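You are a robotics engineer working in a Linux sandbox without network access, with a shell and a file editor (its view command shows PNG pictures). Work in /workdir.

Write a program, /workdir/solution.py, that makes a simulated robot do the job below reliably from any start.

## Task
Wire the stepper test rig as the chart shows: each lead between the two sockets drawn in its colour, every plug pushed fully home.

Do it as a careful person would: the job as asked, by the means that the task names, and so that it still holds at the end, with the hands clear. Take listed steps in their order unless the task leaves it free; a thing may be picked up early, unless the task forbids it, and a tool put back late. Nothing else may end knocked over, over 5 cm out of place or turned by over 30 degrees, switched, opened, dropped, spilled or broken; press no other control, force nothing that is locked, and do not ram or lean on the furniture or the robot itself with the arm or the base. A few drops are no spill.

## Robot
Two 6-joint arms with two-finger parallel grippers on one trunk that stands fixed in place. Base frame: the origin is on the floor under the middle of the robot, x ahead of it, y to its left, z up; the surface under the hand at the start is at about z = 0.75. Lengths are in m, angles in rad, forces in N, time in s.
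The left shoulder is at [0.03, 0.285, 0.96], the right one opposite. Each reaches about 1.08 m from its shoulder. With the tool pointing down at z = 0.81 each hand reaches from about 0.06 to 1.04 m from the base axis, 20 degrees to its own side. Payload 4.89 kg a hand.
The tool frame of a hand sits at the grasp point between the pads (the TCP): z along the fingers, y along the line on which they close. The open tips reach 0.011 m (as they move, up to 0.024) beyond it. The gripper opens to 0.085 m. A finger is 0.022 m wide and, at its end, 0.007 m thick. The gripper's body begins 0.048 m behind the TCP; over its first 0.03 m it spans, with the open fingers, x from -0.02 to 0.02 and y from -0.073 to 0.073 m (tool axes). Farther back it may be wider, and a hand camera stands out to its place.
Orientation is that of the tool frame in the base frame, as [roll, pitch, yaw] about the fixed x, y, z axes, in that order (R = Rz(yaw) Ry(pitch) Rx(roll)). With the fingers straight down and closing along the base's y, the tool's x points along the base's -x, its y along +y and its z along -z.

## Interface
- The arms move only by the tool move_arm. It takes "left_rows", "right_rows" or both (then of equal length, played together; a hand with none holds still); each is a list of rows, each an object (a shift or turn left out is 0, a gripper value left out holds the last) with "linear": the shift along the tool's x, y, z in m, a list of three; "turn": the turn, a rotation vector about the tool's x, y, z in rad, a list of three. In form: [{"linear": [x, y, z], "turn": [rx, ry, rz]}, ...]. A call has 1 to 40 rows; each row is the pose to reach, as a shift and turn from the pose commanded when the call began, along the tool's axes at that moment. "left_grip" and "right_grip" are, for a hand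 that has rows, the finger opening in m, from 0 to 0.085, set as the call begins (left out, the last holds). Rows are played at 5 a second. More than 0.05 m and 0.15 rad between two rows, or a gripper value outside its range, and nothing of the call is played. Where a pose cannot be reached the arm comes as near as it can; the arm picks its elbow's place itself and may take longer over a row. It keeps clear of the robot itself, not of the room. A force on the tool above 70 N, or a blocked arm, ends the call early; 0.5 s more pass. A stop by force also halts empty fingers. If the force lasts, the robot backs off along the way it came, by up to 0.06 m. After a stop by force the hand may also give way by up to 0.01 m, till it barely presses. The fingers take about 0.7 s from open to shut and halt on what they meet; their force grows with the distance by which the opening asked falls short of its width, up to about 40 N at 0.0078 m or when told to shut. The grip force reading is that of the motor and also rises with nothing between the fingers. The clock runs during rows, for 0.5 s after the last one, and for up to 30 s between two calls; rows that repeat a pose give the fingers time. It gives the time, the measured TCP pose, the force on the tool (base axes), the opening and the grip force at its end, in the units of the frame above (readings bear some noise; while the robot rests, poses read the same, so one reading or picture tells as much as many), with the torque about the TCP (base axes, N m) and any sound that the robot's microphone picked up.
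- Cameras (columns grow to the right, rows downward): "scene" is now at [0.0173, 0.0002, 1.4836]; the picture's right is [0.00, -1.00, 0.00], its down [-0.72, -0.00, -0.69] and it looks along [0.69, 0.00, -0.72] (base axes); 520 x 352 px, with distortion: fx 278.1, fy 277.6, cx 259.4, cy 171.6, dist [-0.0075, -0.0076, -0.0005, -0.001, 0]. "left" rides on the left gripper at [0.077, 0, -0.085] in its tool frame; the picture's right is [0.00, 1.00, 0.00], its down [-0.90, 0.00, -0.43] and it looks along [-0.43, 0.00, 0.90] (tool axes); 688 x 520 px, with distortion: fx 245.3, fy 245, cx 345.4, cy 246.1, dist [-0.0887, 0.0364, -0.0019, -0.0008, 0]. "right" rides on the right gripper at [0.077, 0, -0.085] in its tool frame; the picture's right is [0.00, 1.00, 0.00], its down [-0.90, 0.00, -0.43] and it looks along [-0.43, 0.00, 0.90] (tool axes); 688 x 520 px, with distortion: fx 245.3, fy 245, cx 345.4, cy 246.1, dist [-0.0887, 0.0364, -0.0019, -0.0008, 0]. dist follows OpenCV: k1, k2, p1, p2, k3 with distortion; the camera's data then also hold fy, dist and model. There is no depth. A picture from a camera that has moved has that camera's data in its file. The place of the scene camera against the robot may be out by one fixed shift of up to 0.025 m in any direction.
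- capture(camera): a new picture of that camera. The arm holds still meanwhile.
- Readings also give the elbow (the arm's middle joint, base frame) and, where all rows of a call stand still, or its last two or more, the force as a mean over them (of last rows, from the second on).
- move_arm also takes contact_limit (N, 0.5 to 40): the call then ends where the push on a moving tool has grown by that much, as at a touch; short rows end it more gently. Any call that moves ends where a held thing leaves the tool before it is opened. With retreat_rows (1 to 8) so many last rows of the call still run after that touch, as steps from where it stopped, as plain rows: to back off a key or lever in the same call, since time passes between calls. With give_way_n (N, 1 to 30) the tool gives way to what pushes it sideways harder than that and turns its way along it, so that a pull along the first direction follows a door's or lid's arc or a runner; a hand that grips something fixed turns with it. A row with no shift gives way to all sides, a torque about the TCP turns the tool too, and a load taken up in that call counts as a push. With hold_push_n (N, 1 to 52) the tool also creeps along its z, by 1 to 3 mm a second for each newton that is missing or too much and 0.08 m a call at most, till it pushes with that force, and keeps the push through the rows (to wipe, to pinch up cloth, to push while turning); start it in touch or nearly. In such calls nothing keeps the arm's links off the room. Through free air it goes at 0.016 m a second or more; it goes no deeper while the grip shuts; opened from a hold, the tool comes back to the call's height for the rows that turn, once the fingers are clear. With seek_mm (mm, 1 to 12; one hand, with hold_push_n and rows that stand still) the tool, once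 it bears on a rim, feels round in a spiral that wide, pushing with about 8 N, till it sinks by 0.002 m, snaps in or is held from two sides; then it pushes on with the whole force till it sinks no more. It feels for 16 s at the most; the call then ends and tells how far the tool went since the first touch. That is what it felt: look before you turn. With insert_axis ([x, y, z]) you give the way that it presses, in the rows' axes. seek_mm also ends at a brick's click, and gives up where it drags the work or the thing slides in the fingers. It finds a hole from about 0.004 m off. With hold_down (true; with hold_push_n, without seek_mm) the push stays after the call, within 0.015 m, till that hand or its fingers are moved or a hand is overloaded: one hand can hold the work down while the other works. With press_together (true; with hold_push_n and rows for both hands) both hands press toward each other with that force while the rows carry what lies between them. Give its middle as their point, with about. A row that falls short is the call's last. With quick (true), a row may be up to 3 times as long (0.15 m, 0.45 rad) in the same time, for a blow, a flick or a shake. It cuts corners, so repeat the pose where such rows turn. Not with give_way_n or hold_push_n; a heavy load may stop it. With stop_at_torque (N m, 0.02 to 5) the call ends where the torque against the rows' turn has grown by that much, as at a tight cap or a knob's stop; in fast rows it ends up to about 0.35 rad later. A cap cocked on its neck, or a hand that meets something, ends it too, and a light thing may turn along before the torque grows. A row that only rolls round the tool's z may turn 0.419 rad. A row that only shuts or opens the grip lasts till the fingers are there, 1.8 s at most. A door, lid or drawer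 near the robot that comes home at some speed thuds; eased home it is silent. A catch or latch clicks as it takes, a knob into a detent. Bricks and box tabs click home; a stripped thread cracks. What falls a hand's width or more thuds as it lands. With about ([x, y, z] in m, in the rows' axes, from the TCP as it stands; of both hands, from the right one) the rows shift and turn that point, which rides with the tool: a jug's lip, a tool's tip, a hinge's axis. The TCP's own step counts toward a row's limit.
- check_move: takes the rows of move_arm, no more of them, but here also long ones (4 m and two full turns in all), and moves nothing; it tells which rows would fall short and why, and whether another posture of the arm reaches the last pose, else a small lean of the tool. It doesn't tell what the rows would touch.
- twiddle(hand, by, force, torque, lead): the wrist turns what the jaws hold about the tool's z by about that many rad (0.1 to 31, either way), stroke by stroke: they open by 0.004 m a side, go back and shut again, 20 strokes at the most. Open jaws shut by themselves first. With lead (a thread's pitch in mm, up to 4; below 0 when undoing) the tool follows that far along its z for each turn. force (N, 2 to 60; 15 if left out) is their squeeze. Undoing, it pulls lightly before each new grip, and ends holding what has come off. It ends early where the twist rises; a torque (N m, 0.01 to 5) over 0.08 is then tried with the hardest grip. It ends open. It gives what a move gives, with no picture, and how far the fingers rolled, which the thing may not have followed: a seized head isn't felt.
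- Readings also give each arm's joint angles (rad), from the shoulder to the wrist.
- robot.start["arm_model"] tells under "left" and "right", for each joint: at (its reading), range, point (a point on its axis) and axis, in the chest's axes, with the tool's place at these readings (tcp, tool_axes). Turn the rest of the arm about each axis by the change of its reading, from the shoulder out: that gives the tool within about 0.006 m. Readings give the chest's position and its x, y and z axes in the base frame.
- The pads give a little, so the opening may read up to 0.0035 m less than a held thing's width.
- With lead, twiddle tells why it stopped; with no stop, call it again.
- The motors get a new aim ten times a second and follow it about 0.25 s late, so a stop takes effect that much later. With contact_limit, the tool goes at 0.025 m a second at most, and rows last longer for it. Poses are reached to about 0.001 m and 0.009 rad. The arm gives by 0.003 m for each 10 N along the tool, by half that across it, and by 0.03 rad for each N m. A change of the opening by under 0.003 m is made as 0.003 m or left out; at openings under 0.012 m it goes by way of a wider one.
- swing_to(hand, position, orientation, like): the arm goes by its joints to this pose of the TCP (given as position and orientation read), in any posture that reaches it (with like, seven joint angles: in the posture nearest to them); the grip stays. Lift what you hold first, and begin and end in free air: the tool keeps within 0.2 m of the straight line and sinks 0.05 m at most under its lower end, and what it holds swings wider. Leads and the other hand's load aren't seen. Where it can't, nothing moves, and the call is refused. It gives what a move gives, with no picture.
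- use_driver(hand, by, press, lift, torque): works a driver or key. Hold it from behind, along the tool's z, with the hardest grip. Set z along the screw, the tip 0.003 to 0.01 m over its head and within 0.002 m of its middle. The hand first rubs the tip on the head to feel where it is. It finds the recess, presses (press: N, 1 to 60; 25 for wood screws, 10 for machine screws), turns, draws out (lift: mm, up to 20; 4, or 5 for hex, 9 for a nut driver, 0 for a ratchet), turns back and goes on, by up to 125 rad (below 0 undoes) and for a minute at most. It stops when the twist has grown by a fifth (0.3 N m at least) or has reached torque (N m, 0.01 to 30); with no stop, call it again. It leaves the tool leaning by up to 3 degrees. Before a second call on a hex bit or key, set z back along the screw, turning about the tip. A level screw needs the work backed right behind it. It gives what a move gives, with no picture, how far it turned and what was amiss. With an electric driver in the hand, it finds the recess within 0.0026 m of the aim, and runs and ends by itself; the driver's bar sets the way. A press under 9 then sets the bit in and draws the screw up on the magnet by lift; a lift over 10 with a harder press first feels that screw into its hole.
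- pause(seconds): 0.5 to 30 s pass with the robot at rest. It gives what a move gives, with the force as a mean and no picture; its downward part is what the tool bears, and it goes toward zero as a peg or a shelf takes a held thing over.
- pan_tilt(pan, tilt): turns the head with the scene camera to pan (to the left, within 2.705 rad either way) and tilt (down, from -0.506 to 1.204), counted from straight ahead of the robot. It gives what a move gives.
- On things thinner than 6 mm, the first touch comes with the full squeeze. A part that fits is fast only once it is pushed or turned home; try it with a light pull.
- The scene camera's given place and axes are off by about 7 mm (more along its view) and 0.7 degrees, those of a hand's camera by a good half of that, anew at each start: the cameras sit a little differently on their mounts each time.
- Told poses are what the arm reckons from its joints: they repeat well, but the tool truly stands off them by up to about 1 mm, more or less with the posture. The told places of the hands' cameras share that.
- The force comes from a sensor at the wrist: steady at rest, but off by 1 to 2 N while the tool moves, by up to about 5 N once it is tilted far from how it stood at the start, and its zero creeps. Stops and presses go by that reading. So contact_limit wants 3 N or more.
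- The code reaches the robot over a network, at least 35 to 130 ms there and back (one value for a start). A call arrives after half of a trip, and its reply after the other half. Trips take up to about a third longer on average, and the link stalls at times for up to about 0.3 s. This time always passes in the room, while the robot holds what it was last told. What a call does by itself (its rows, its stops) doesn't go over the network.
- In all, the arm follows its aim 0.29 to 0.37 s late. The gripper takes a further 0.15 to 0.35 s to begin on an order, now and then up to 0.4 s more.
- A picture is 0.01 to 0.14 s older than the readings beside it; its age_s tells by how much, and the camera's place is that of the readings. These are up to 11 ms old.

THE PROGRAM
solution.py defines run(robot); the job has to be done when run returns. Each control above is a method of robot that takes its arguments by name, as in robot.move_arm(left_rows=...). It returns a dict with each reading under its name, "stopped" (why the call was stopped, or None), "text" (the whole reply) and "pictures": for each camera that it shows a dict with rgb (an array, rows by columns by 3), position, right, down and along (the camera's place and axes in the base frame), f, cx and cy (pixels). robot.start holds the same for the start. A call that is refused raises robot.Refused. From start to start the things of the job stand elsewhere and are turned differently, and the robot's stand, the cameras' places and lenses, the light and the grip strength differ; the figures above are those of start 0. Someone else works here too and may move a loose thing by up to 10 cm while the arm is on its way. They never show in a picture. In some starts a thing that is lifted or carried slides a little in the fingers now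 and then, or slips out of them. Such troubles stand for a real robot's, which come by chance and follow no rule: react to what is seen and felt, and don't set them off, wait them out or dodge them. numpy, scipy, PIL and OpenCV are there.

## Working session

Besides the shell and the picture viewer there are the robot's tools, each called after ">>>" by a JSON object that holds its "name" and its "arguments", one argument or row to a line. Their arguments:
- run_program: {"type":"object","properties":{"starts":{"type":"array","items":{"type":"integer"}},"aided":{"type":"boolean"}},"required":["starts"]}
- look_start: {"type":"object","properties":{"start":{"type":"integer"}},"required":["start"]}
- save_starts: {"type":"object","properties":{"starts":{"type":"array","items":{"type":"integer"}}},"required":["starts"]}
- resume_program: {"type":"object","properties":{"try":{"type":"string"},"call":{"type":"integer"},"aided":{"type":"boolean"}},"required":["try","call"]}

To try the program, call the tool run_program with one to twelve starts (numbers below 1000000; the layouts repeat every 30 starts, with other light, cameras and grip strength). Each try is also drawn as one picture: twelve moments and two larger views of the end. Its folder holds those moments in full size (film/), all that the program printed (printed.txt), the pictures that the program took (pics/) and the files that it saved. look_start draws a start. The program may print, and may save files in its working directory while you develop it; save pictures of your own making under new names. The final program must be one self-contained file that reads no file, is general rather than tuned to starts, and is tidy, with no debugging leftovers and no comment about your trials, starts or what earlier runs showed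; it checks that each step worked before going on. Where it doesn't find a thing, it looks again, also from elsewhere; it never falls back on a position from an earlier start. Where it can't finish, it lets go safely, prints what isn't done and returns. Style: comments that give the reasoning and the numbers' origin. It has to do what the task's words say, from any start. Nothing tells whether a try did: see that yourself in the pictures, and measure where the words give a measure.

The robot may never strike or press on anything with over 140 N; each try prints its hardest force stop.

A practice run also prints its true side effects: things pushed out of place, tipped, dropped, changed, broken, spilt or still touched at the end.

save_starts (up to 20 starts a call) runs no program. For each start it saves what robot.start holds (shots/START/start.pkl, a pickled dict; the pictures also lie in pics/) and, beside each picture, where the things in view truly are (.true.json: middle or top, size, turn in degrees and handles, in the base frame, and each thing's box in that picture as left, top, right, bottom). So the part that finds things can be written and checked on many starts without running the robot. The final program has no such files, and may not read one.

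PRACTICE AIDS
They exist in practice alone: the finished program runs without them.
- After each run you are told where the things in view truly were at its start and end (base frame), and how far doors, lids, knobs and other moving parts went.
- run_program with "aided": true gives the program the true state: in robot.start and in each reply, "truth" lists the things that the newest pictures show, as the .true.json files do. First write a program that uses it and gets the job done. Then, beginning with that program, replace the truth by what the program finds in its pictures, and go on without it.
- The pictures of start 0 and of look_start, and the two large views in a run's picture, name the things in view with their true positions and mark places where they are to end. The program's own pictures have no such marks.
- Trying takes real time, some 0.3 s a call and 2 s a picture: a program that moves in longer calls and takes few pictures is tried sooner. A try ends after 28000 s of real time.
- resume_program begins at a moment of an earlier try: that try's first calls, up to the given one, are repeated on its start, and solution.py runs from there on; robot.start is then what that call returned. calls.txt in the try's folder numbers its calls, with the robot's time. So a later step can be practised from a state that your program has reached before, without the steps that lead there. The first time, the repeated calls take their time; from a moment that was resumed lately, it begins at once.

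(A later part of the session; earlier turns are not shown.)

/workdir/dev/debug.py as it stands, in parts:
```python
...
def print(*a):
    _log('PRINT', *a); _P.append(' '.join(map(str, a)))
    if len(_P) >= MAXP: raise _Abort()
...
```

>>> {"name": "run_program", "arguments": {
  "starts": [400,403,407,411,414,418,422,425,429,436,439,447]
}}

```text
start 400: the program ran to its end; ended at 901 s after 538 calls; force stops 0; side effects: none; picture: runs/035_start400/film.png
truly, at the start (base frame, m): test lead middle [0.522, -0.098, 0.759]; banana plug middle [0.645, -0.08, 0.762], turned -91.0 degrees; banana plug middle [0.644, -0.122, 0.762], turned -91.0 degrees; test lead middle [0.519, -0.266, 0.759]; banana plug middle [0.641, -0.248, 0.762], turned -91.0 degrees; banana plug middle [0.64, -0.29, 0.762], turned -91.0 degrees; test lead middle [0.515, -0.434, 0.759]; banana plug middle [0.638, -0.416, 0.762], turned -91.0 degrees; banana plug middle [0.637, -0.458, 0.762], turned -91.0 degrees; test lead middle [0.513, -0.518, 0.759]; banana plug middle [0.636, -0.499, 0.762], turned -91.0 degrees; banana plug middle [0.635, -0.542, 0.762], turned -91.0 degrees; test lead middle [0.524, -0.014, 0.759]; banana plug middle [0.646, 0.004, 0.762], turned -91.0 degrees; banana plug middle [0.646, -0.038, 0.762], turned -91.0 degrees; test lead middle [0.52, -0.182, 0.759]
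truly, at the end (base frame, m): test lead middle [0.64, -0.108, 0.785]; banana plug middle [0.746, 0.014, 0.8], turned -93.0 degrees; banana plug middle [0.731, -0.241, 0.8], turned -94.0 degrees; test lead middle [0.623, -0.051, 0.778]; banana plug middle [0.744, -0.023, 0.8], turned -93.0 degrees; banana plug middle [0.739, -0.1, 0.8], turned -94.0 degrees; test lead middle [0.616, -0.16, 0.78]; banana plug middle [0.737, -0.138, 0.8], turned -94.0 degrees; banana plug middle [0.733, -0.205, 0.8], turned -94.0 degrees; test lead middle [0.61, -0.355, 0.781]; banana plug middle [0.729, -0.277, 0.8], turned -93.0 degrees; banana plug middle [0.719, -0.445, 0.8], turned -93.0 degrees; test lead middle [0.611, -0.408, 0.784]; banana plug middle [0.727, -0.313, 0.8], turned -93.0 degrees; banana plug middle [0.714, -0.517, 0.8], turned -93.0 degrees; test lead middle [0.605, -0.403, 0.779]
All seven leads are home.

start 403: the program ran to its end; ended at 920 s after 563 calls; force stops 0; side effects: none; picture: runs/035_start403/film.png
truly, at the start (base frame, m): test lead middle [0.377, -0.102, 0.759]; banana plug middle [0.5, -0.081, 0.762], turned -90.0 degrees; banana plug middle [0.5, -0.123, 0.762], turned -90.0 degrees; test lead middle [0.378, -0.27, 0.759]; banana plug middle [0.5, -0.249, 0.762], turned -90.0 degrees; banana plug middle [0.5, -0.291, 0.762], turned -90.0 degrees; test lead middle [0.378, -0.438, 0.759]; banana plug middle [0.5, -0.417, 0.762], turned -90.0 degrees; banana plug middle [0.5, -0.459, 0.762], turned -90.0 degrees; test lead middle [0.377, -0.522, 0.759]; banana plug middle [0.5, -0.501, 0.762], turned -90.0 degrees; banana plug middle [0.5, -0.543, 0.762], turned -90.0 degrees; test lead middle [0.377,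 -0.018, 0.759]; banana plug middle [0.499, 0.003, 0.762], turned -90.0 degrees; banana plug middle [0.5, -0.039, 0.762], turned -90.0 degrees; test lead middle [0.378, -0.186, 0.759]
truly, at the end (base frame, m): test lead middle [0.468, -0.087, 0.784]; banana plug middle [0.558, 0.046, 0.8], turned -86.0 degrees; banana plug middle [0.575, -0.209, 0.8], turned -86.0 degrees; test lead middle [0.445, -0.034, 0.778]; banana plug middle [0.561, 0.009, 0.8], turned -86.0 degrees; banana plug middle [0.566, -0.068, 0.8], turned -86.0 degrees; test lead middle [0.451, -0.142, 0.78]; banana plug middle [0.568, -0.106, 0.8], turned -86.0 degrees; banana plug middle [0.573, -0.173, 0.8], turned -86.0 degrees; test lead middle [0.471, -0.339, 0.78]; banana plug middle [0.578, -0.245, 0.8], turned -86.0 degrees; banana plug middle [0.589, -0.413, 0.8], turned -86.0 degrees; test lead middle [0.477, -0.388, 0.784]; banana plug middle [0.58, -0.281, 0.8], turned -86.0 degrees; banana plug middle [0.593, -0.484, 0.8], turned -86.0 degrees; test lead middle [0.471, -0.391, 0.779]
All seven leads are home.

start 407: the program ran to its end; ended at 954 s after 585 calls; force stops 0; side effects: none; picture: runs/035_start407/film.png
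truly, at the start (base frame, m): test lead middle [0.414, 0.099, 0.759]; banana plug middle [0.536, 0.123, 0.762], turned -89.0 degrees; banana plug middle [0.537, 0.081, 0.762], turned -89.0 degrees; test lead middle [0.419, -0.069, 0.759]; banana plug middle [0.54, -0.045, 0.762], turned -89.0 degrees; banana plug middle [0.541, -0.087, 0.762], turned -89.0 degrees; test lead middle [0.423, -0.237, 0.759]; banana plug middle [0.545, -0.213, 0.762], turned -89.0 degrees; banana plug middle [0.546, -0.255, 0.762], turned -88.0 degrees; test lead middle [0.425, -0.32, 0.759]; banana plug middle [0.547, -0.296, 0.762], turned -89.0 degrees; banana plug middle [0.548, -0.338, 0.762], turned -89.0 degrees; test lead middle [0.412, 0.183, 0.759]; banana plug middle [0.534, 0.207, 0.762], turned -89.0 degrees; banana plug middle [0.535, 0.165, 0.762], turned -89.0 degrees; test lead middle [0.417, 0.015, 0.759]
truly, at the end (base frame, m): test lead middle [0.542, 0.137, 0.785]; banana plug middle [0.641, 0.266, 0.8], turned -90.0 degrees; banana plug middle [0.641, 0.01, 0.8], turned -90.0 degrees; test lead middle [0.522, 0.192, 0.778]; banana plug middle [0.641, 0.228, 0.8], turned -90.0 degrees; banana plug middle [0.641, 0.151, 0.8], turned -90.0 degrees; test lead middle [0.522, 0.077, 0.78]; banana plug middle [0.641, 0.113, 0.8], turned -90.0 degrees; banana plug middle [0.641, 0.046, 0.8], turned -90.0 degrees; test lead middle [0.528, -0.111, 0.78]; banana plug middle [0.641, -0.026, 0.8], turned -90.0 degrees; banana plug middle [0.642, -0.194, 0.8], turned -90.0 degrees; test lead middle [0.532, -0.163, 0.784]; banana plug middle [0.641, -0.062, 0.8], turned -90.0 degrees; banana plug middle [0.642, -0.266, 0.8], turned -90.0 degrees; test lead middle [0.526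, -0.164, 0.779]
All seven leads are home.

start 411: the program ran to its end; ended at 958 s after 597 calls; force stops 0; side effects: none; picture: runs/035_start411/film.png
truly, at the start (base frame, m): test lead middle [0.427, -0.002, 0.759]; banana plug middle [0.549, 0.019, 0.762], turned -90.0 degrees; banana plug middle [0.549, -0.023, 0.762], turned -90.0 degrees; test lead middle [0.427, -0.17, 0.759]; banana plug middle [0.55, -0.149, 0.762], turned -90.0 degrees; banana plug middle [0.55, -0.191, 0.762], turned -90.0 degrees; test lead middle [0.427, -0.338, 0.759]; banana plug middle [0.55, -0.317, 0.762], turned -90.0 degrees; banana plug middle [0.55, -0.359, 0.762], turned -90.0 degrees; test lead middle [0.427, -0.422, 0.759]; banana plug middle [0.549, -0.401, 0.762], turned -90.0 degrees; banana plug middle [0.55, -0.443, 0.762], turned -90.0 degrees; test lead middle [0.427, 0.082, 0.759]; banana plug middle [0.549, 0.103, 0.762], turned -90.0 degrees; banana plug middle [0.549, 0.061, 0.762], turned -90.0 degrees; test lead middle [0.427, -0.086, 0.759]
truly, at the end (base frame, m): test lead middle [0.529, -0.005, 0.785]; banana plug middle [0.631, 0.121, 0.8], turned -91.0 degrees; banana plug middle [0.624, -0.135, 0.8], turned -92.0 degrees; test lead middle [0.51, 0.052, 0.778]; banana plug middle [0.63, 0.083, 0.8], turned -92.0 degrees; banana plug middle [0.628, 0.006, 0.8], turned -92.0 degrees; test lead middle [0.507, -0.06, 0.78]; banana plug middle [0.627, -0.032, 0.8], turned -91.0 degrees; banana plug middle [0.625, -0.099, 0.8], turned -92.0 degrees; test lead middle [0.508, -0.255, 0.78]; banana plug middle [0.623, -0.171, 0.8], turned -91.0 degrees; banana plug middle [0.619, -0.339, 0.8], turned -91.0 degrees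; test lead middle [0.511, -0.306, 0.784]; banana plug middle [0.622, -0.207, 0.8], turned -91.0 degrees; banana plug middle [0.617, -0.411, 0.8], turned -92.0 degrees; test lead middle [0.504, -0.303, 0.779]
All seven leads are home.

start 414: the program ran to its end; ended at 827 s after 518 calls; force stops 0; side effects: none; picture: runs/035_start414/film.png
truly, at the start (base frame, m): test lead middle [0.577, 0.048, 0.759]; banana plug middle [0.699, 0.069, 0.762], turned -90.0 degrees; banana plug middle [0.699, 0.027, 0.762], turned -90.0 degrees; test lead middle [0.577, -0.12, 0.759]; banana plug middle [0.7, -0.099, 0.762], turned -90.0 degrees; banana plug middle [0.7, -0.141, 0.762], turned -90.0 degrees; test lead middle [0.577, -0.288, 0.759]; banana plug middle [0.7, -0.267, 0.762], turned -90.0 degrees; banana plug middle [0.7, -0.309, 0.762], turned -90.0 degrees; test lead middle [0.577, -0.372, 0.759]; banana plug middle [0.699, -0.351, 0.762], turned -90.0 degrees; banana plug middle [0.7, -0.393, 0.762], turned -90.0 degrees; test lead middle [0.577, 0.132, 0.759]; banana plug middle [0.699, 0.153, 0.762], turned -90.0 degrees; banana plug middle [0.699, 0.111, 0.762], turned -90.0 degrees; test lead middle [0.577, -0.036, 0.759]
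truly, at the end (base frame, m): test lead middle [0.699, 0.052, 0.785]; banana plug middle [0.803, 0.176, 0.8], turned -93.0 degrees; banana plug middle [0.791, -0.08, 0.8], turned -93.0 degrees; test lead middle [0.681, 0.109, 0.778]; banana plug middle [0.801, 0.138, 0.8], turned -93.0 degrees; banana plug middle [0.798, 0.061, 0.8], turned -93.0 degrees; test lead middle [0.675, -0.001, 0.78]; banana plug middle [0.796, 0.023, 0.8], turned -93.0 degrees; banana plug middle [0.793, -0.044, 0.8], turned -93.0 degrees; test lead middle [0.672, -0.196, 0.78]; banana plug middle [0.79, -0.116, 0.8], turned -93.0 degrees; banana plug middle [0.782, -0.283, 0.8], turned -93.0 degrees; test lead middle [0.674, -0.248, 0.784]; banana plug middle [0.788, -0.152, 0.8], turned -92.0 degrees; banana plug middle [0.778, -0.355, 0.8], turned -93.0 degrees; test lead middle [0.667, -0.248, 0.779]
All seven leads are home.

start 418: the program ran to its end; ended at 1038 s after 622 calls; force stops 0; side effects: none; picture: runs/035_start418/film.png
truly, at the start (base frame, m): test lead middle [0.527, -0.052, 0.759]; banana plug middle [0.649, -0.031, 0.762], turned -90.0 degrees; banana plug middle [0.649, -0.073, 0.762], turned -90.0 degrees; test lead middle [0.527, -0.22, 0.759]; banana plug middle [0.65, -0.199, 0.762], turned -90.0 degrees; banana plug middle [0.65, -0.241, 0.762], turned -90.0 degrees; test lead middle [0.527, -0.388, 0.759]; banana plug middle [0.65, -0.367, 0.762], turned -90.0 degrees; banana plug middle [0.65, -0.409, 0.762], turned -90.0 degrees; test lead middle [0.527, -0.472, 0.759]; banana plug middle [0.649, -0.451, 0.762], turned -90.0 degrees; banana plug middle [0.65, -0.493, 0.762], turned -90.0 degrees; test lead middle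 [0.527, 0.032, 0.759]; banana plug middle [0.649, 0.053, 0.762], turned -90.0 degrees; banana plug middle [0.649, 0.011, 0.762], turned -90.0 degrees; test lead middle [0.527, -0.136, 0.759]
truly, at the end (base frame, m): test lead middle [0.625, -0.111, 0.785]; banana plug middle [0.719, 0.019, 0.8], turned -88.0 degrees; banana plug middle [0.729, -0.237, 0.8], turned -88.0 degrees; test lead middle [0.603, -0.062, 0.778]; banana plug middle [0.721, -0.019, 0.8], turned -88.0 degrees; banana plug middle [0.723, -0.096, 0.8], turned -88.0 degrees; test lead middle [0.607, -0.165, 0.78]; banana plug middle [0.725, -0.134, 0.8], turned -88.0 degrees; banana plug middle [0.727, -0.201, 0.8], turned -88.0 degrees; test lead middle [0.62, -0.359, 0.78]; banana plug middle [0.73, -0.273, 0.8], turned -88.0 degrees; banana plug middle [0.736, -0.441, 0.8], turned -88.0 degrees; test lead middle [0.626, -0.414, 0.784]; banana plug middle [0.731, -0.309, 0.8], turned -88.0 degrees; banana plug middle [0.739, -0.512, 0.8], turned -88.0 degrees; test lead middle [0.62, -0.412, 0.777]
All seven leads are home.

start 422: the program ran to its end; ended at 966 s after 584 calls; force stops 0; side effects: none; picture: runs/035_start422/film.png
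truly, at the start (base frame, m): test lead middle [0.527, -0.102, 0.759]; banana plug middle [0.65, -0.081, 0.762], turned -90.0 degrees; banana plug middle [0.65, -0.123, 0.762], turned -90.0 degrees; test lead middle [0.528, -0.27, 0.759]; banana plug middle [0.65, -0.249, 0.762], turned -90.0 degrees; banana plug middle [0.65, -0.291, 0.762], turned -90.0 degrees; test lead middle [0.528, -0.438, 0.759]; banana plug middle [0.65, -0.417, 0.762], turned -90.0 degrees; banana plug middle [0.65, -0.459, 0.762], turned -90.0 degrees; test lead middle [0.527, -0.522, 0.759]; banana plug middle [0.65, -0.501, 0.762], turned -90.0 degrees; banana plug middle [0.65, -0.543, 0.762], turned -90.0 degrees; test lead middle [0.527, -0.018, 0.759]; banana plug middle [0.649, 0.003, 0.762], turned -90.0 degrees; banana plug middle [0.65, -0.039, 0.762], turned -90.0 degrees; test lead middle [0.528, -0.186, 0.759]
truly, at the end (base frame, m): test lead middle [0.645, -0.126, 0.785]; banana plug middle [0.752, -0.006, 0.8], turned -94.0 degrees; banana plug middle [0.734, -0.261, 0.8], turned -94.0 degrees; test lead middle [0.628, -0.075, 0.778]; banana plug middle [0.75, -0.043, 0.8], turned -94.0 degrees; banana plug middle [0.744, -0.12, 0.8], turned -94.0 degrees; test lead middle [0.62, -0.18, 0.78]; banana plug middle [0.741, -0.158, 0.8], turned -94.0 degrees; banana plug middle [0.737, -0.225, 0.8], turned -94.0 degrees; test lead middle [0.612, -0.375, 0.78]; banana plug middle [0.731, -0.297, 0.8], turned -94.0 degrees; banana plug middle [0.72, -0.464, 0.8], turned -94.0 degrees; test lead middle [0.613, -0.426, 0.784]; banana plug middle [0.729, -0.333, 0.8], turned -94.0 degrees; banana plug middle [0.714, -0.536, 0.8], turned -95.0 degrees; test lead middle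 [0.607, -0.422, 0.779]
All seven leads are home.

start 425: the program ran to its end; ended at 939 s after 564 calls; force stops 0; side effects: none; picture: runs/035_start425/film.png
truly, at the start (base frame, m): test lead middle [0.427, -0.052, 0.759]; banana plug middle [0.549, -0.031, 0.762], turned -90.0 degrees; banana plug middle [0.549, -0.073, 0.762], turned -90.0 degrees; test lead middle [0.427, -0.22, 0.759]; banana plug middle [0.55, -0.199, 0.762], turned -90.0 degrees; banana plug middle [0.55, -0.241, 0.762], turned -90.0 degrees; test lead middle [0.427, -0.388, 0.759]; banana plug middle [0.55, -0.367, 0.762], turned -90.0 degrees; banana plug middle [0.55, -0.409, 0.762], turned -90.0 degrees; test lead middle [0.427, -0.472, 0.759]; banana plug middle [0.549, -0.451, 0.762], turned -90.0 degrees; banana plug middle [0.55, -0.493, 0.762], turned -90.0 degrees; test lead middle [0.427, 0.032, 0.759]; banana plug middle [0.549, 0.053, 0.762], turned -90.0 degrees; banana plug middle [0.549, 0.011, 0.762], turned -90.0 degrees; test lead middle [0.427, -0.136, 0.759]
truly, at the end (base frame, m): test lead middle [0.523, -0.047, 0.785]; banana plug middle [0.611, 0.087, 0.8], turned -85.0 degrees; banana plug middle [0.631, -0.168, 0.8], turned -86.0 degrees; test lead middle [0.499, 0.001, 0.778]; banana plug middle [0.614, 0.05, 0.8], turned -86.0 degrees; banana plug middle [0.62, -0.027, 0.8], turned -86.0 degrees; test lead middle [0.507, -0.11, 0.78]; banana plug middle [0.623, -0.065, 0.8], turned -86.0 degrees; banana plug middle [0.628, -0.132, 0.8], turned -86.0 degrees; test lead middle [0.527, -0.296, 0.78]; banana plug middle [0.634, -0.204, 0.8], turned -85.0 degrees; banana plug middle [0.647, -0.371, 0.8], turned -86.0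 degrees; test lead middle [0.535, -0.347, 0.784]; banana plug middle [0.637, -0.24, 0.8], turned -85.0 degrees; banana plug middle [0.653, -0.443, 0.8], turned -86.0 degrees; test lead middle [0.529, -0.351, 0.779]
orange lead: the plug has shifted in the fingers
All seven leads are home.

start 429: the program ran to its end; ended at 954 s after 576 calls; force stops 0; side effects: none; picture: runs/035_start429/film.png
truly, at the start (base frame, m): test lead middle [0.427, -0.052, 0.759]; banana plug middle [0.55, -0.031, 0.762], turned -90.0 degrees; banana plug middle [0.55, -0.073, 0.762], turned -90.0 degrees; test lead middle [0.428, -0.22, 0.759]; banana plug middle [0.55, -0.199, 0.762], turned -90.0 degrees; banana plug middle [0.55, -0.241, 0.762], turned -90.0 degrees; test lead middle [0.428, -0.388, 0.759]; banana plug middle [0.55, -0.367, 0.762], turned -90.0 degrees; banana plug middle [0.55, -0.409, 0.762], turned -90.0 degrees; test lead middle [0.427, -0.472, 0.759]; banana plug middle [0.55, -0.451, 0.762], turned -90.0 degrees; banana plug middle [0.55, -0.493, 0.762], turned -90.0 degrees; test lead middle [0.427, 0.032, 0.759]; banana plug middle [0.549, 0.053, 0.762], turned -90.0 degrees; banana plug middle [0.549, 0.011, 0.762], turned -90.0 degrees; test lead middle [0.428, -0.136, 0.759]
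truly, at the end (base frame, m): test lead middle [0.512, -0.079, 0.785]; banana plug middle [0.608, 0.049, 0.8], turned -89.0 degrees; banana plug middle [0.612, -0.207, 0.8], turned -89.0 degrees; test lead middle [0.491, -0.03, 0.778]; banana plug middle [0.609, 0.011, 0.8], turned -89.0 degrees; banana plug middle [0.61, -0.066, 0.8], turned -89.0 degrees; test lead middle [0.492, -0.133, 0.78]; banana plug middle [0.61, -0.104, 0.8], turned -89.0 degrees; banana plug middle [0.611, -0.171, 0.8], turned -89.0 degrees; test lead middle [0.5, -0.328, 0.78]; banana plug middle [0.612, -0.243, 0.8], turned -89.0 degrees; banana plug middle [0.614, -0.411, 0.8], turned -89.0 degrees; test lead middle [0.505, -0.383, 0.784]; banana plug middle [0.613, -0.279, 0.8], turned -89.0 degrees; banana plug middle [0.615, -0.483, 0.8], turned -89.0 degrees; test lead middle [0.498, -0.378, 0.778]
All seven leads are home.

start 436: the program ran to its end; ended at 966 s after 588 calls; force stops 0; side effects: none; picture: runs/035_start436/film.png
truly, at the start (base frame, m): test lead middle [0.51, 0.051, 0.759]; banana plug middle [0.633, 0.072, 0.762], turned -90.0 degrees; banana plug middle [0.633, 0.03, 0.762], turned -90.0 degrees; test lead middle [0.512, -0.118, 0.759]; banana plug middle [0.634, -0.096, 0.762], turned -90.0 degrees; banana plug middle [0.634, -0.138, 0.762], turned -90.0 degrees; test lead middle [0.514, -0.286, 0.759]; banana plug middle [0.635, -0.264, 0.762], turned -90.0 degrees; banana plug middle [0.636, -0.306, 0.762], turned -90.0 degrees; test lead middle [0.514, -0.369, 0.759]; banana plug middle [0.636, -0.347, 0.762], turned -90.0 degrees; banana plug middle [0.637, -0.39, 0.762], turned -90.0 degrees; test lead middle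 [0.51, 0.135, 0.759]; banana plug middle [0.632, 0.156, 0.762], turned -90.0 degrees; banana plug middle [0.632, 0.114, 0.762], turned -90.0 degrees; test lead middle [0.512, -0.034, 0.759]
truly, at the end (base frame, m): test lead middle [0.622, 0.01, 0.785]; banana plug middle [0.725, 0.135, 0.8], turned -92.0 degrees; banana plug middle [0.717, -0.121, 0.8], turned -92.0 degrees; test lead middle [0.604, 0.061, 0.778]; banana plug middle [0.724, 0.097, 0.8], turned -92.0 degrees; banana plug middle [0.721, 0.02, 0.8], turned -92.0 degrees; test lead middle [0.6, -0.044, 0.78]; banana plug middle [0.72, -0.018, 0.8], turned -92.0 degrees; banana plug middle [0.718, -0.085, 0.8], turned -92.0 degrees; test lead middle [0.6, -0.239, 0.78]; banana plug middle [0.716, -0.157, 0.8], turned -92.0 degrees; banana plug middle [0.711, -0.325, 0.8], turned -92.0 degrees; test lead middle [0.603, -0.29, 0.784]; banana plug middle [0.715, -0.193, 0.8], turned -92.0 degrees; banana plug middle [0.709, -0.397, 0.8], turned -92.0 degrees; test lead middle [0.596, -0.29, 0.778]
All seven leads are home.

start 439: the program ran to its end; ended at 1028 s after 620 calls; force stops 0; side effects: none; picture: runs/035_start439/film.png
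truly, at the start (base frame, m): test lead middle [0.377, 0.048, 0.759]; banana plug middle [0.499, 0.069, 0.762], turned -90.0 degrees; banana plug middle [0.499, 0.027, 0.762], turned -90.0 degrees; test lead middle [0.377, -0.12, 0.759]; banana plug middle [0.5, -0.099, 0.762], turned -90.0 degrees; banana plug middle [0.5, -0.141, 0.762], turned -90.0 degrees; test lead middle [0.377, -0.288, 0.759]; banana plug middle [0.5, -0.267, 0.762], turned -90.0 degrees; banana plug middle [0.5, -0.309, 0.762], turned -90.0 degrees; test lead middle [0.377, -0.372, 0.759]; banana plug middle [0.499, -0.351, 0.762], turned -90.0 degrees; banana plug middle [0.5, -0.393, 0.762], turned -90.0 degrees; test lead middle [0.377, 0.132, 0.759]; banana plug middle [0.499, 0.153, 0.762], turned -90.0 degrees; banana plug middle [0.499, 0.111, 0.762], turned -90.0 degrees; test lead middle [0.377, -0.036, 0.759]
truly, at the end (base frame, m): test lead middle [0.474, 0.085, 0.785]; banana plug middle [0.576, 0.211, 0.8], turned -92.0 degrees; banana plug middle [0.569, -0.045, 0.8], turned -92.0 degrees; test lead middle [0.455, 0.139, 0.778]; banana plug middle [0.575, 0.173, 0.8], turned -92.0 degrees; banana plug middle [0.573, 0.096, 0.8], turned -92.0 degrees; test lead middle [0.451, 0.023, 0.78]; banana plug middle [0.572, 0.058, 0.8], turned -92.0 degrees; banana plug middle [0.57, -0.009, 0.8], turned -92.0 degrees; test lead middle [0.452, -0.163, 0.78]; banana plug middle [0.568, -0.081, 0.8], turned -92.0 degrees; banana plug middle [0.563, -0.249, 0.8], turned -92.0 degrees; test lead middle [0.454, -0.216, 0.784]; banana plug middle [0.567, -0.117, 0.8], turned -91.0 degrees; banana plug middle [0.561, -0.321, 0.8], turned -92.0 degrees; test lead middle [0.448, -0.216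, 0.779]
All seven leads are home.

start 447: the program ran to its end; ended at 1005 s after 615 calls; force stops 0; side effects: none; picture: runs/035_start447/film.png
truly, at the start (base frame, m): test lead middle [0.427, 0.048, 0.759]; banana plug middle [0.549, 0.069, 0.762], turned -90.0 degrees; banana plug middle [0.549, 0.027, 0.762], turned -90.0 degrees; test lead middle [0.427, -0.12, 0.759]; banana plug middle [0.55, -0.099, 0.762], turned -90.0 degrees; banana plug middle [0.55, -0.141, 0.762], turned -90.0 degrees; test lead middle [0.427, -0.288, 0.759]; banana plug middle [0.55, -0.267, 0.762], turned -90.0 degrees; banana plug middle [0.55, -0.309, 0.762], turned -90.0 degrees; test lead middle [0.427, -0.372, 0.759]; banana plug middle [0.549, -0.351, 0.762], turned -90.0 degrees; banana plug middle [0.55, -0.393, 0.762], turned -90.0 degrees; test lead middle [0.427, 0.132, 0.759]; banana plug middle [0.549, 0.153, 0.762], turned -90.0 degrees; banana plug middle [0.549, 0.111, 0.762], turned -90.0 degrees; test lead middle [0.427, -0.036, 0.759]
truly, at the end (base frame, m): test lead middle [0.532, -0.007, 0.785]; banana plug middle [0.628, 0.122, 0.8], turned -89.0 degrees; banana plug middle [0.634, -0.134, 0.8], turned -89.0 degrees; test lead middle [0.511, 0.043, 0.778]; banana plug middle [0.629, 0.084, 0.8], turned -89.0 degrees; banana plug middle [0.631, 0.007, 0.8], turned -89.0 degrees; test lead middle [0.513, -0.061, 0.78]; banana plug middle [0.631, -0.031, 0.8], turned -89.0 degrees; banana plug middle [0.633, -0.098, 0.8], turned -89.0 degrees; test lead middle [0.523, -0.255, 0.78]; banana plug middle [0.635, -0.17, 0.8], turned -89.0 degrees; banana plug middle [0.639, -0.338, 0.8], turned -89.0 degrees; test lead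 middle [0.529, -0.308, 0.784]; banana plug middle [0.636, -0.206, 0.8], turned -89.0 degrees; banana plug middle [0.64, -0.41, 0.8], turned -89.0 degrees; test lead middle [0.522, -0.31, 0.778]
All seven leads are home.
```

```bash
cd /workdir && cat dev/endcheck.py && python3 dev/endcheck.py /tmp/e1.png runs/035_start40[037] runs/035_start41[148] && python3 dev/endcheck.py /tmp/e2.png runs/035_start42[259] runs/035_start43[69] runs/035_start447; cat runs/035_start*/printed.txt; ls runs/035_start400 runs/035_start400/film
```

```text
import sys,glob,cv2,numpy as np
runs=sys.argv[2:]
rows=[]
for r in runs:
    ps=sorted(glob.glob(r+'/pics/*_right.png'))
    chart=cv2.rotate(cv2.imread(ps[1]),cv2.ROTATE_180)
    last=cv2.rotate(cv2.imread(ps[-1]),cv2.ROTATE_180)
    c=chart[170:450,150:540]; l=last[150:430,90:600]
    t=np.hstack([c,l]); cv2.putText(t,r[-3:],(4,20),0,0.7,(0,0,255),2)
    rows.append(t)
while len(rows)%2: rows.append(np.zeros_like(rows[0]))
im=np.vstack([np.hstack(rows[i:i+2]) for i in range(0,len(rows),2)])
cv2.imwrite(sys.argv[1],im)
All seven leads are home.
All seven leads are home.
All seven leads are home.
All seven leads are home.
All seven leads are home.
All seven leads are home.
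All seven leads are home.
orange lead: the plug has shifted in the fingers
All seven leads are home.
All seven leads are home.
All seven leads are home.
All seven leads are home.
All seven leads are home.
runs/035_start400:
calls.txt
film
film.png
pics
printed.txt
solution.py

runs/035_start400/film:
00_0s.png
01_39s.png
02_77s.png
03_99s.png
04_148s.png
05_209s.png
06_299s.png
07_419s.png
08_581s.png
09_680s.png
10_796s.png
11_901s.png
```

View /tmp/e1.png

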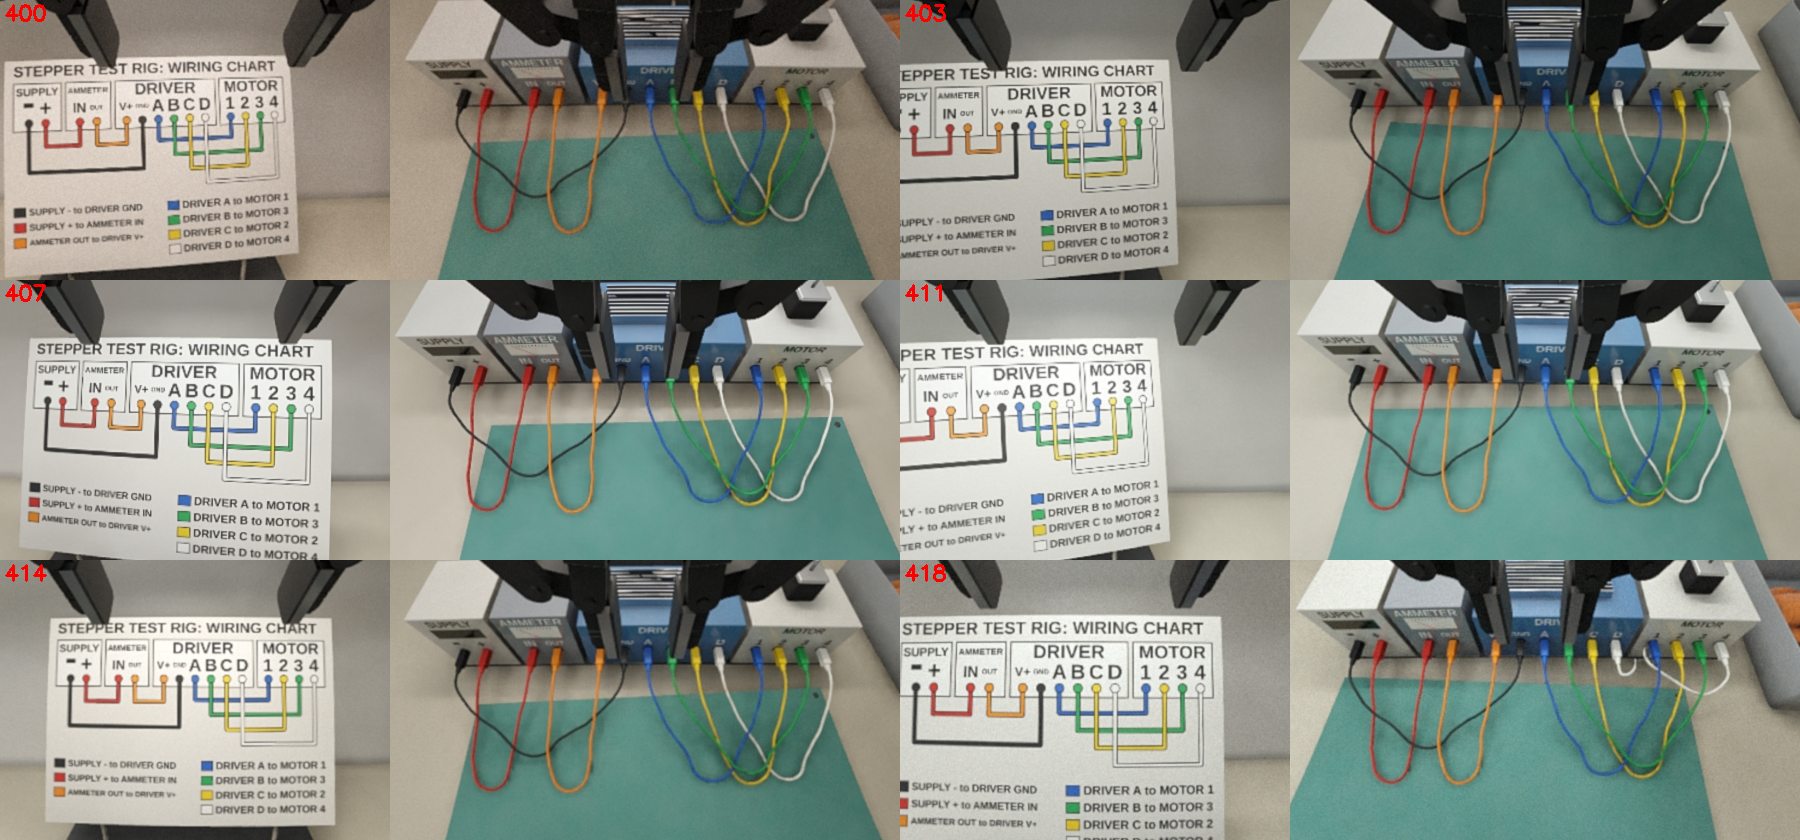

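View /tmp/e2.png

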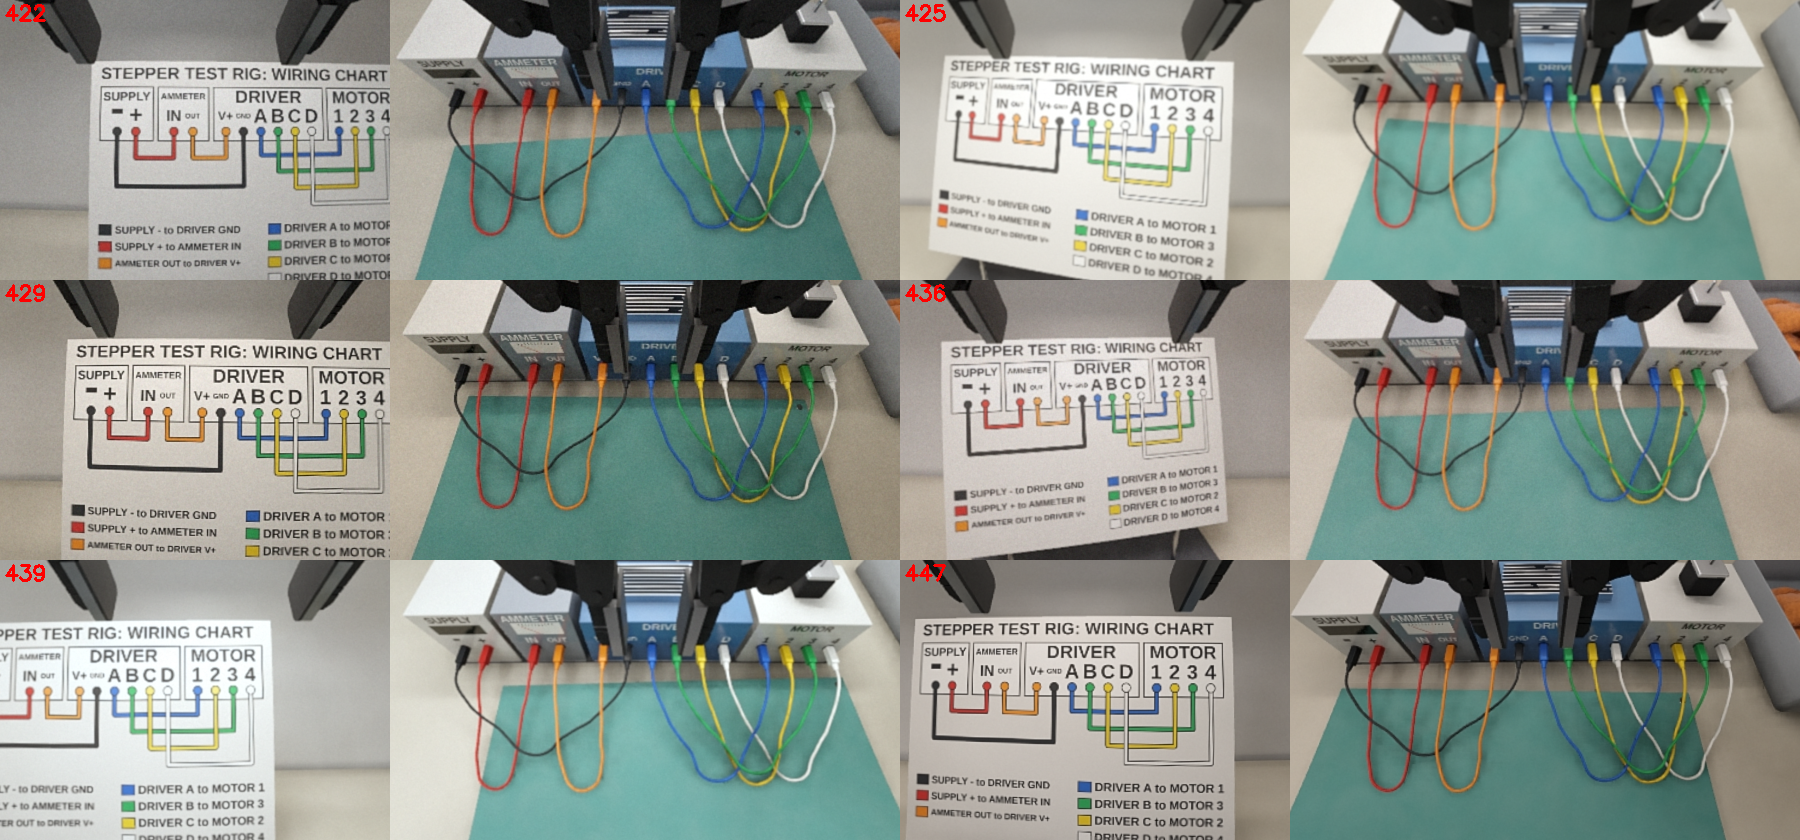

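View /workdir/runs/035_start418/film.png

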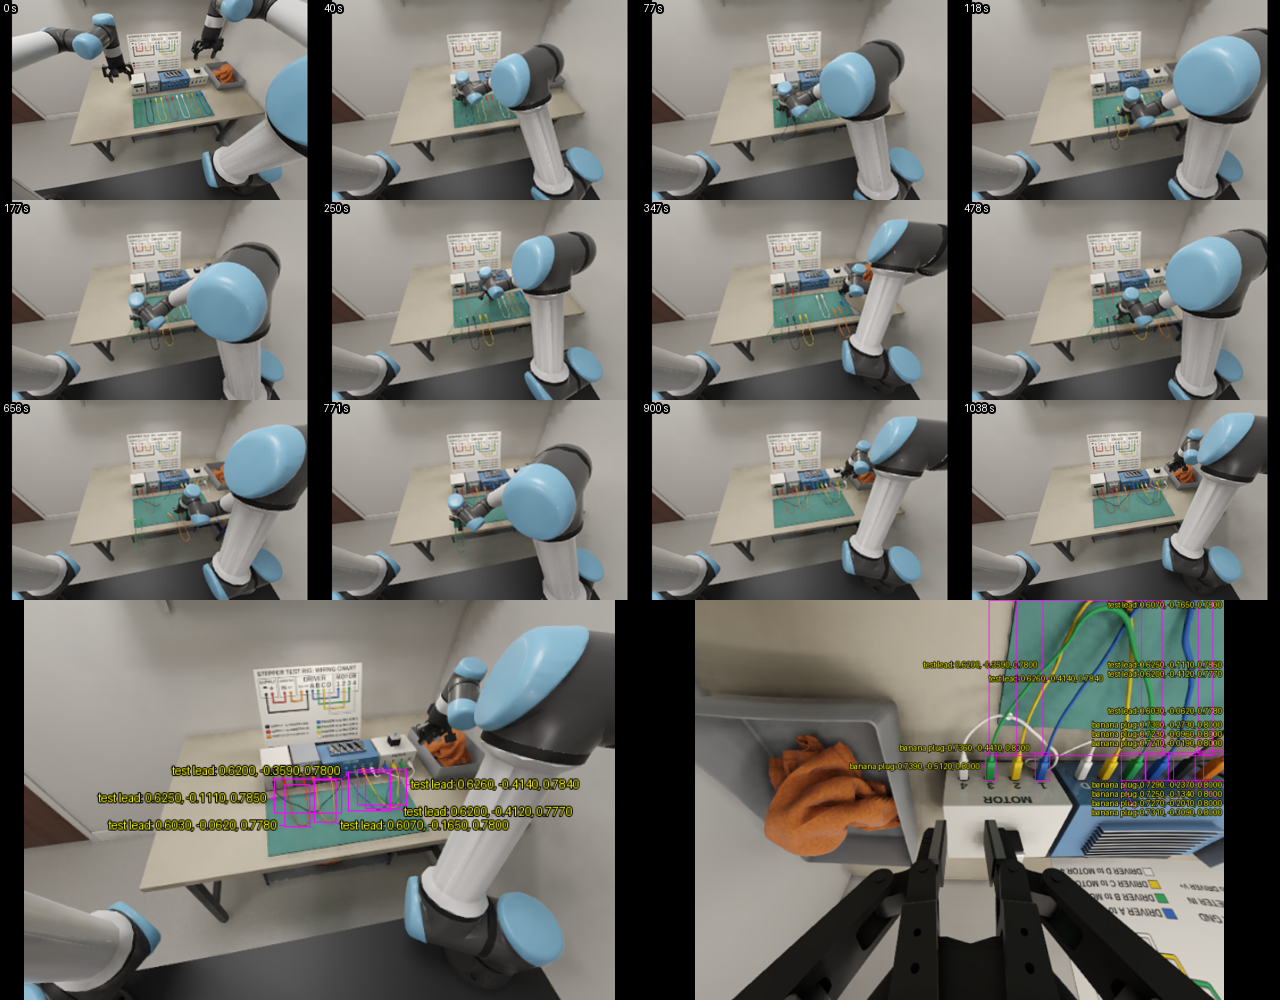

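```bash
cd /workdir && python3 - <<'E'
import glob,cv2,numpy as np
ps=sorted(glob.glob('runs/035_start418/pics/*_right.png'))
print(len(ps),ps[-8:])
ims=[cv2.rotate(cv2.imread(p),cv2.ROTATE_180) for p in ps[-12:]]
rows=[np.hstack([i[120:470,90:640] for i in ims[k:k+3]]) for k in range(0,12,3)]
cv2.imwrite('/tmp/e3.png',np.vstack(rows))
E
```

```text
95 ['runs/035_start418/pics/536_right.png', 'runs/035_start418/pics/545_right.png', 'runs/035_start418/pics/547_right.png', 'runs/035_start418/pics/556_right.png', 'runs/035_start418/pics/559_right.png', 'runs/035_start418/pics/572_right.png', 'runs/035_start418/pics/574_right.png', 'runs/035_start418/pics/589_right.png']
```

View /tmp/e3.png

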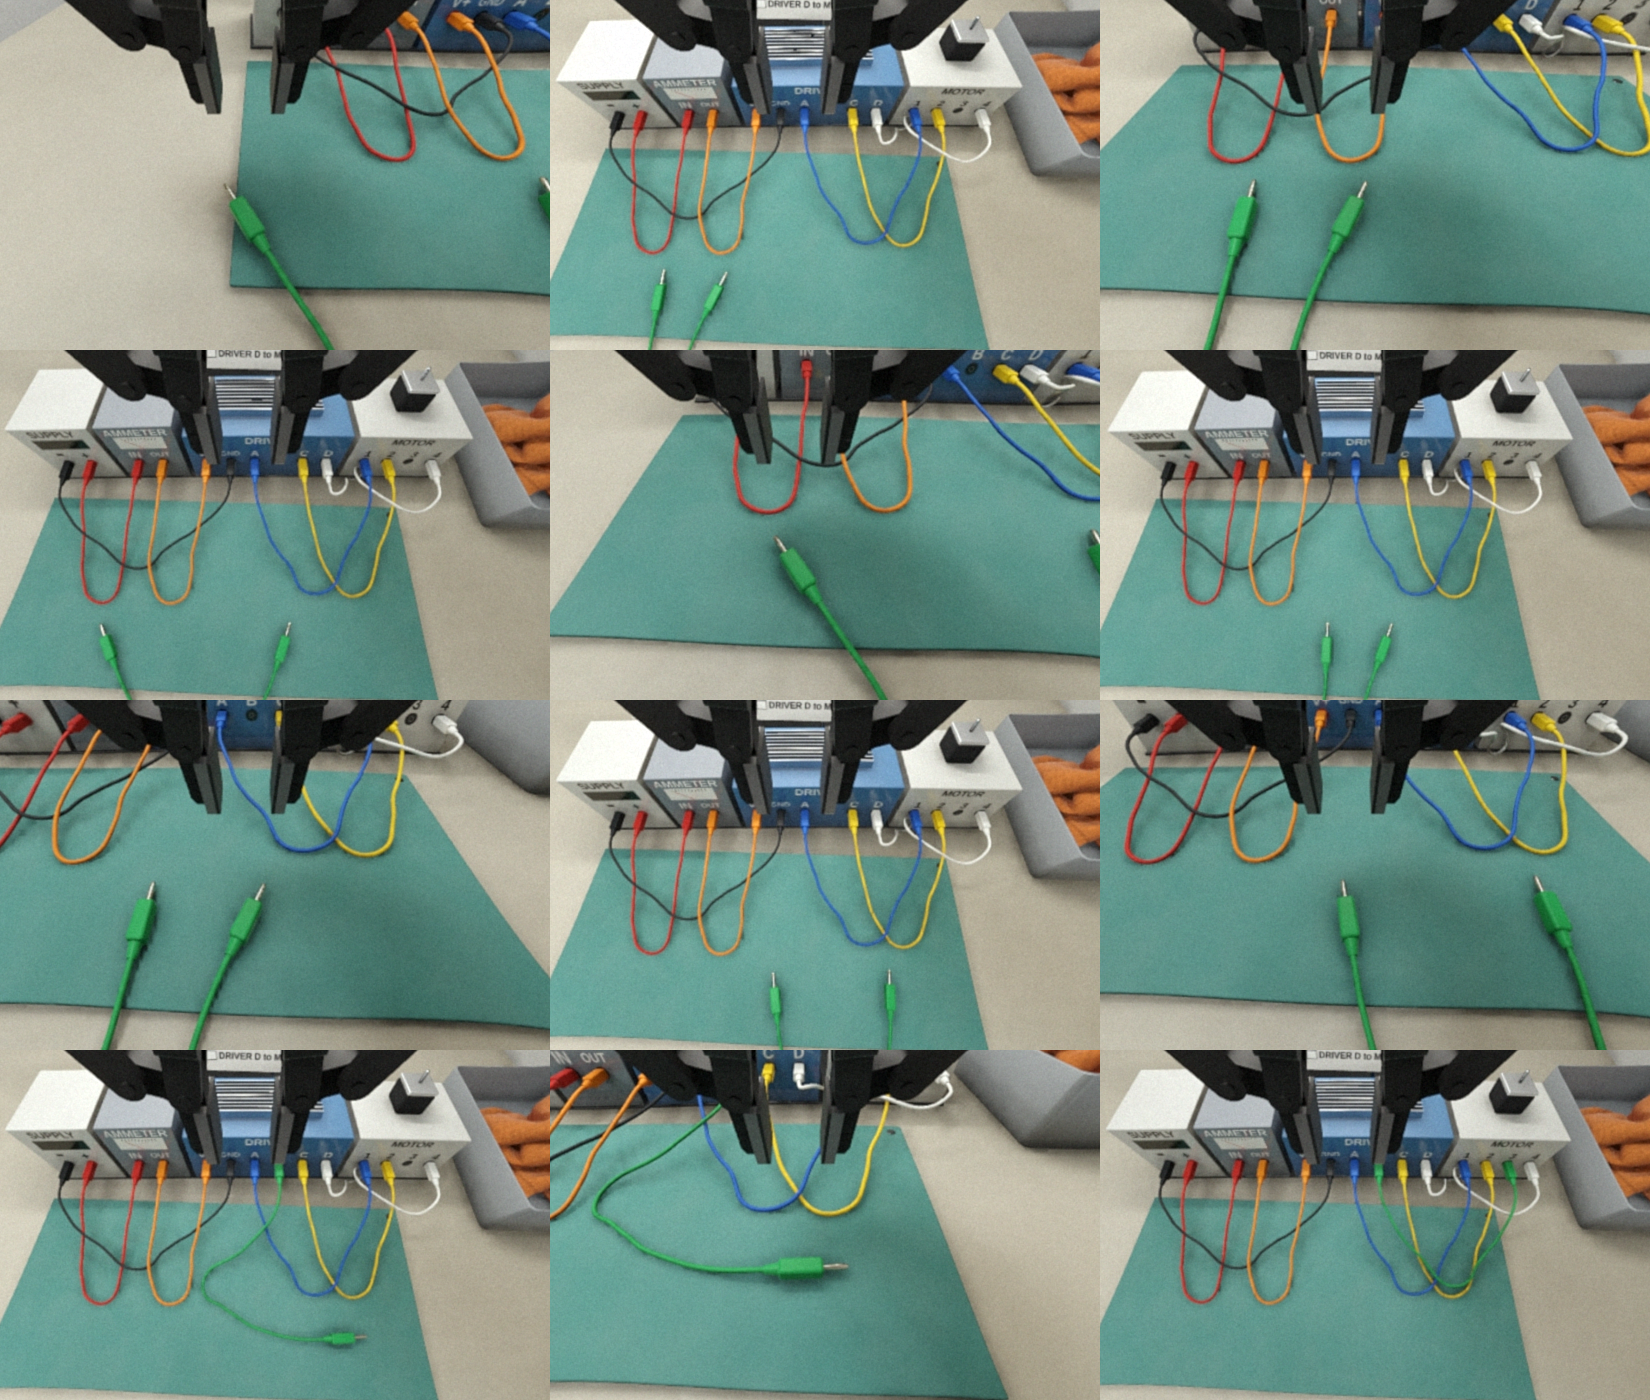

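```bash
cd /workdir && python3 - <<'E'
import glob,cv2,numpy as np
ps=sorted(glob.glob('runs/035_start418/pics/*_right.png'))
print([p.split('/')[-1][:3] for p in ps])
ims=[]
for p in ps[8:88:4]:
    i=cv2.rotate(cv2.imread(p),cv2.ROTATE_180)[120:520,40:680]; i=cv2.resize(i,None,fx=.6,fy=.6,interpolation=cv2.INTER_AREA); cv2.putText(i,p.split('/')[-1][:3],(4,20),0,0.7,(0,0,255),2); ims.append(i)
cv2.imwrite('/tmp/e3.png',np.vstack([np.hstack(ims[k:k+4]) for k in range(0,20,4)]))
E
```

```text
['000', '004', '006', '009', '011', '013', '016', '018', '020', '023', '025', '028', '030', '041', '044', '055', '058', '069', '072', '083', '086', '096', '099', '109', '112', '122', '125', '135', '138', '148', '150', '160', '174', '176', '191', '193', '203', '205', '215', '217', '227', '229', '239', '241', '251', '253', '263', '265', '275', '277', '290', '292', '306', '308', '318', '320', '330', '332', '342', '344', '357', '359', '372', '375', '384', '386', '400', '402', '415', '417', '426', '428', '438', '440', '453', '455', '469', '471', '485', '487', '499', '501', '511', '513', '522', '524', '534', '536', '545', '547', '556', '559', '572', '574', '589']
```

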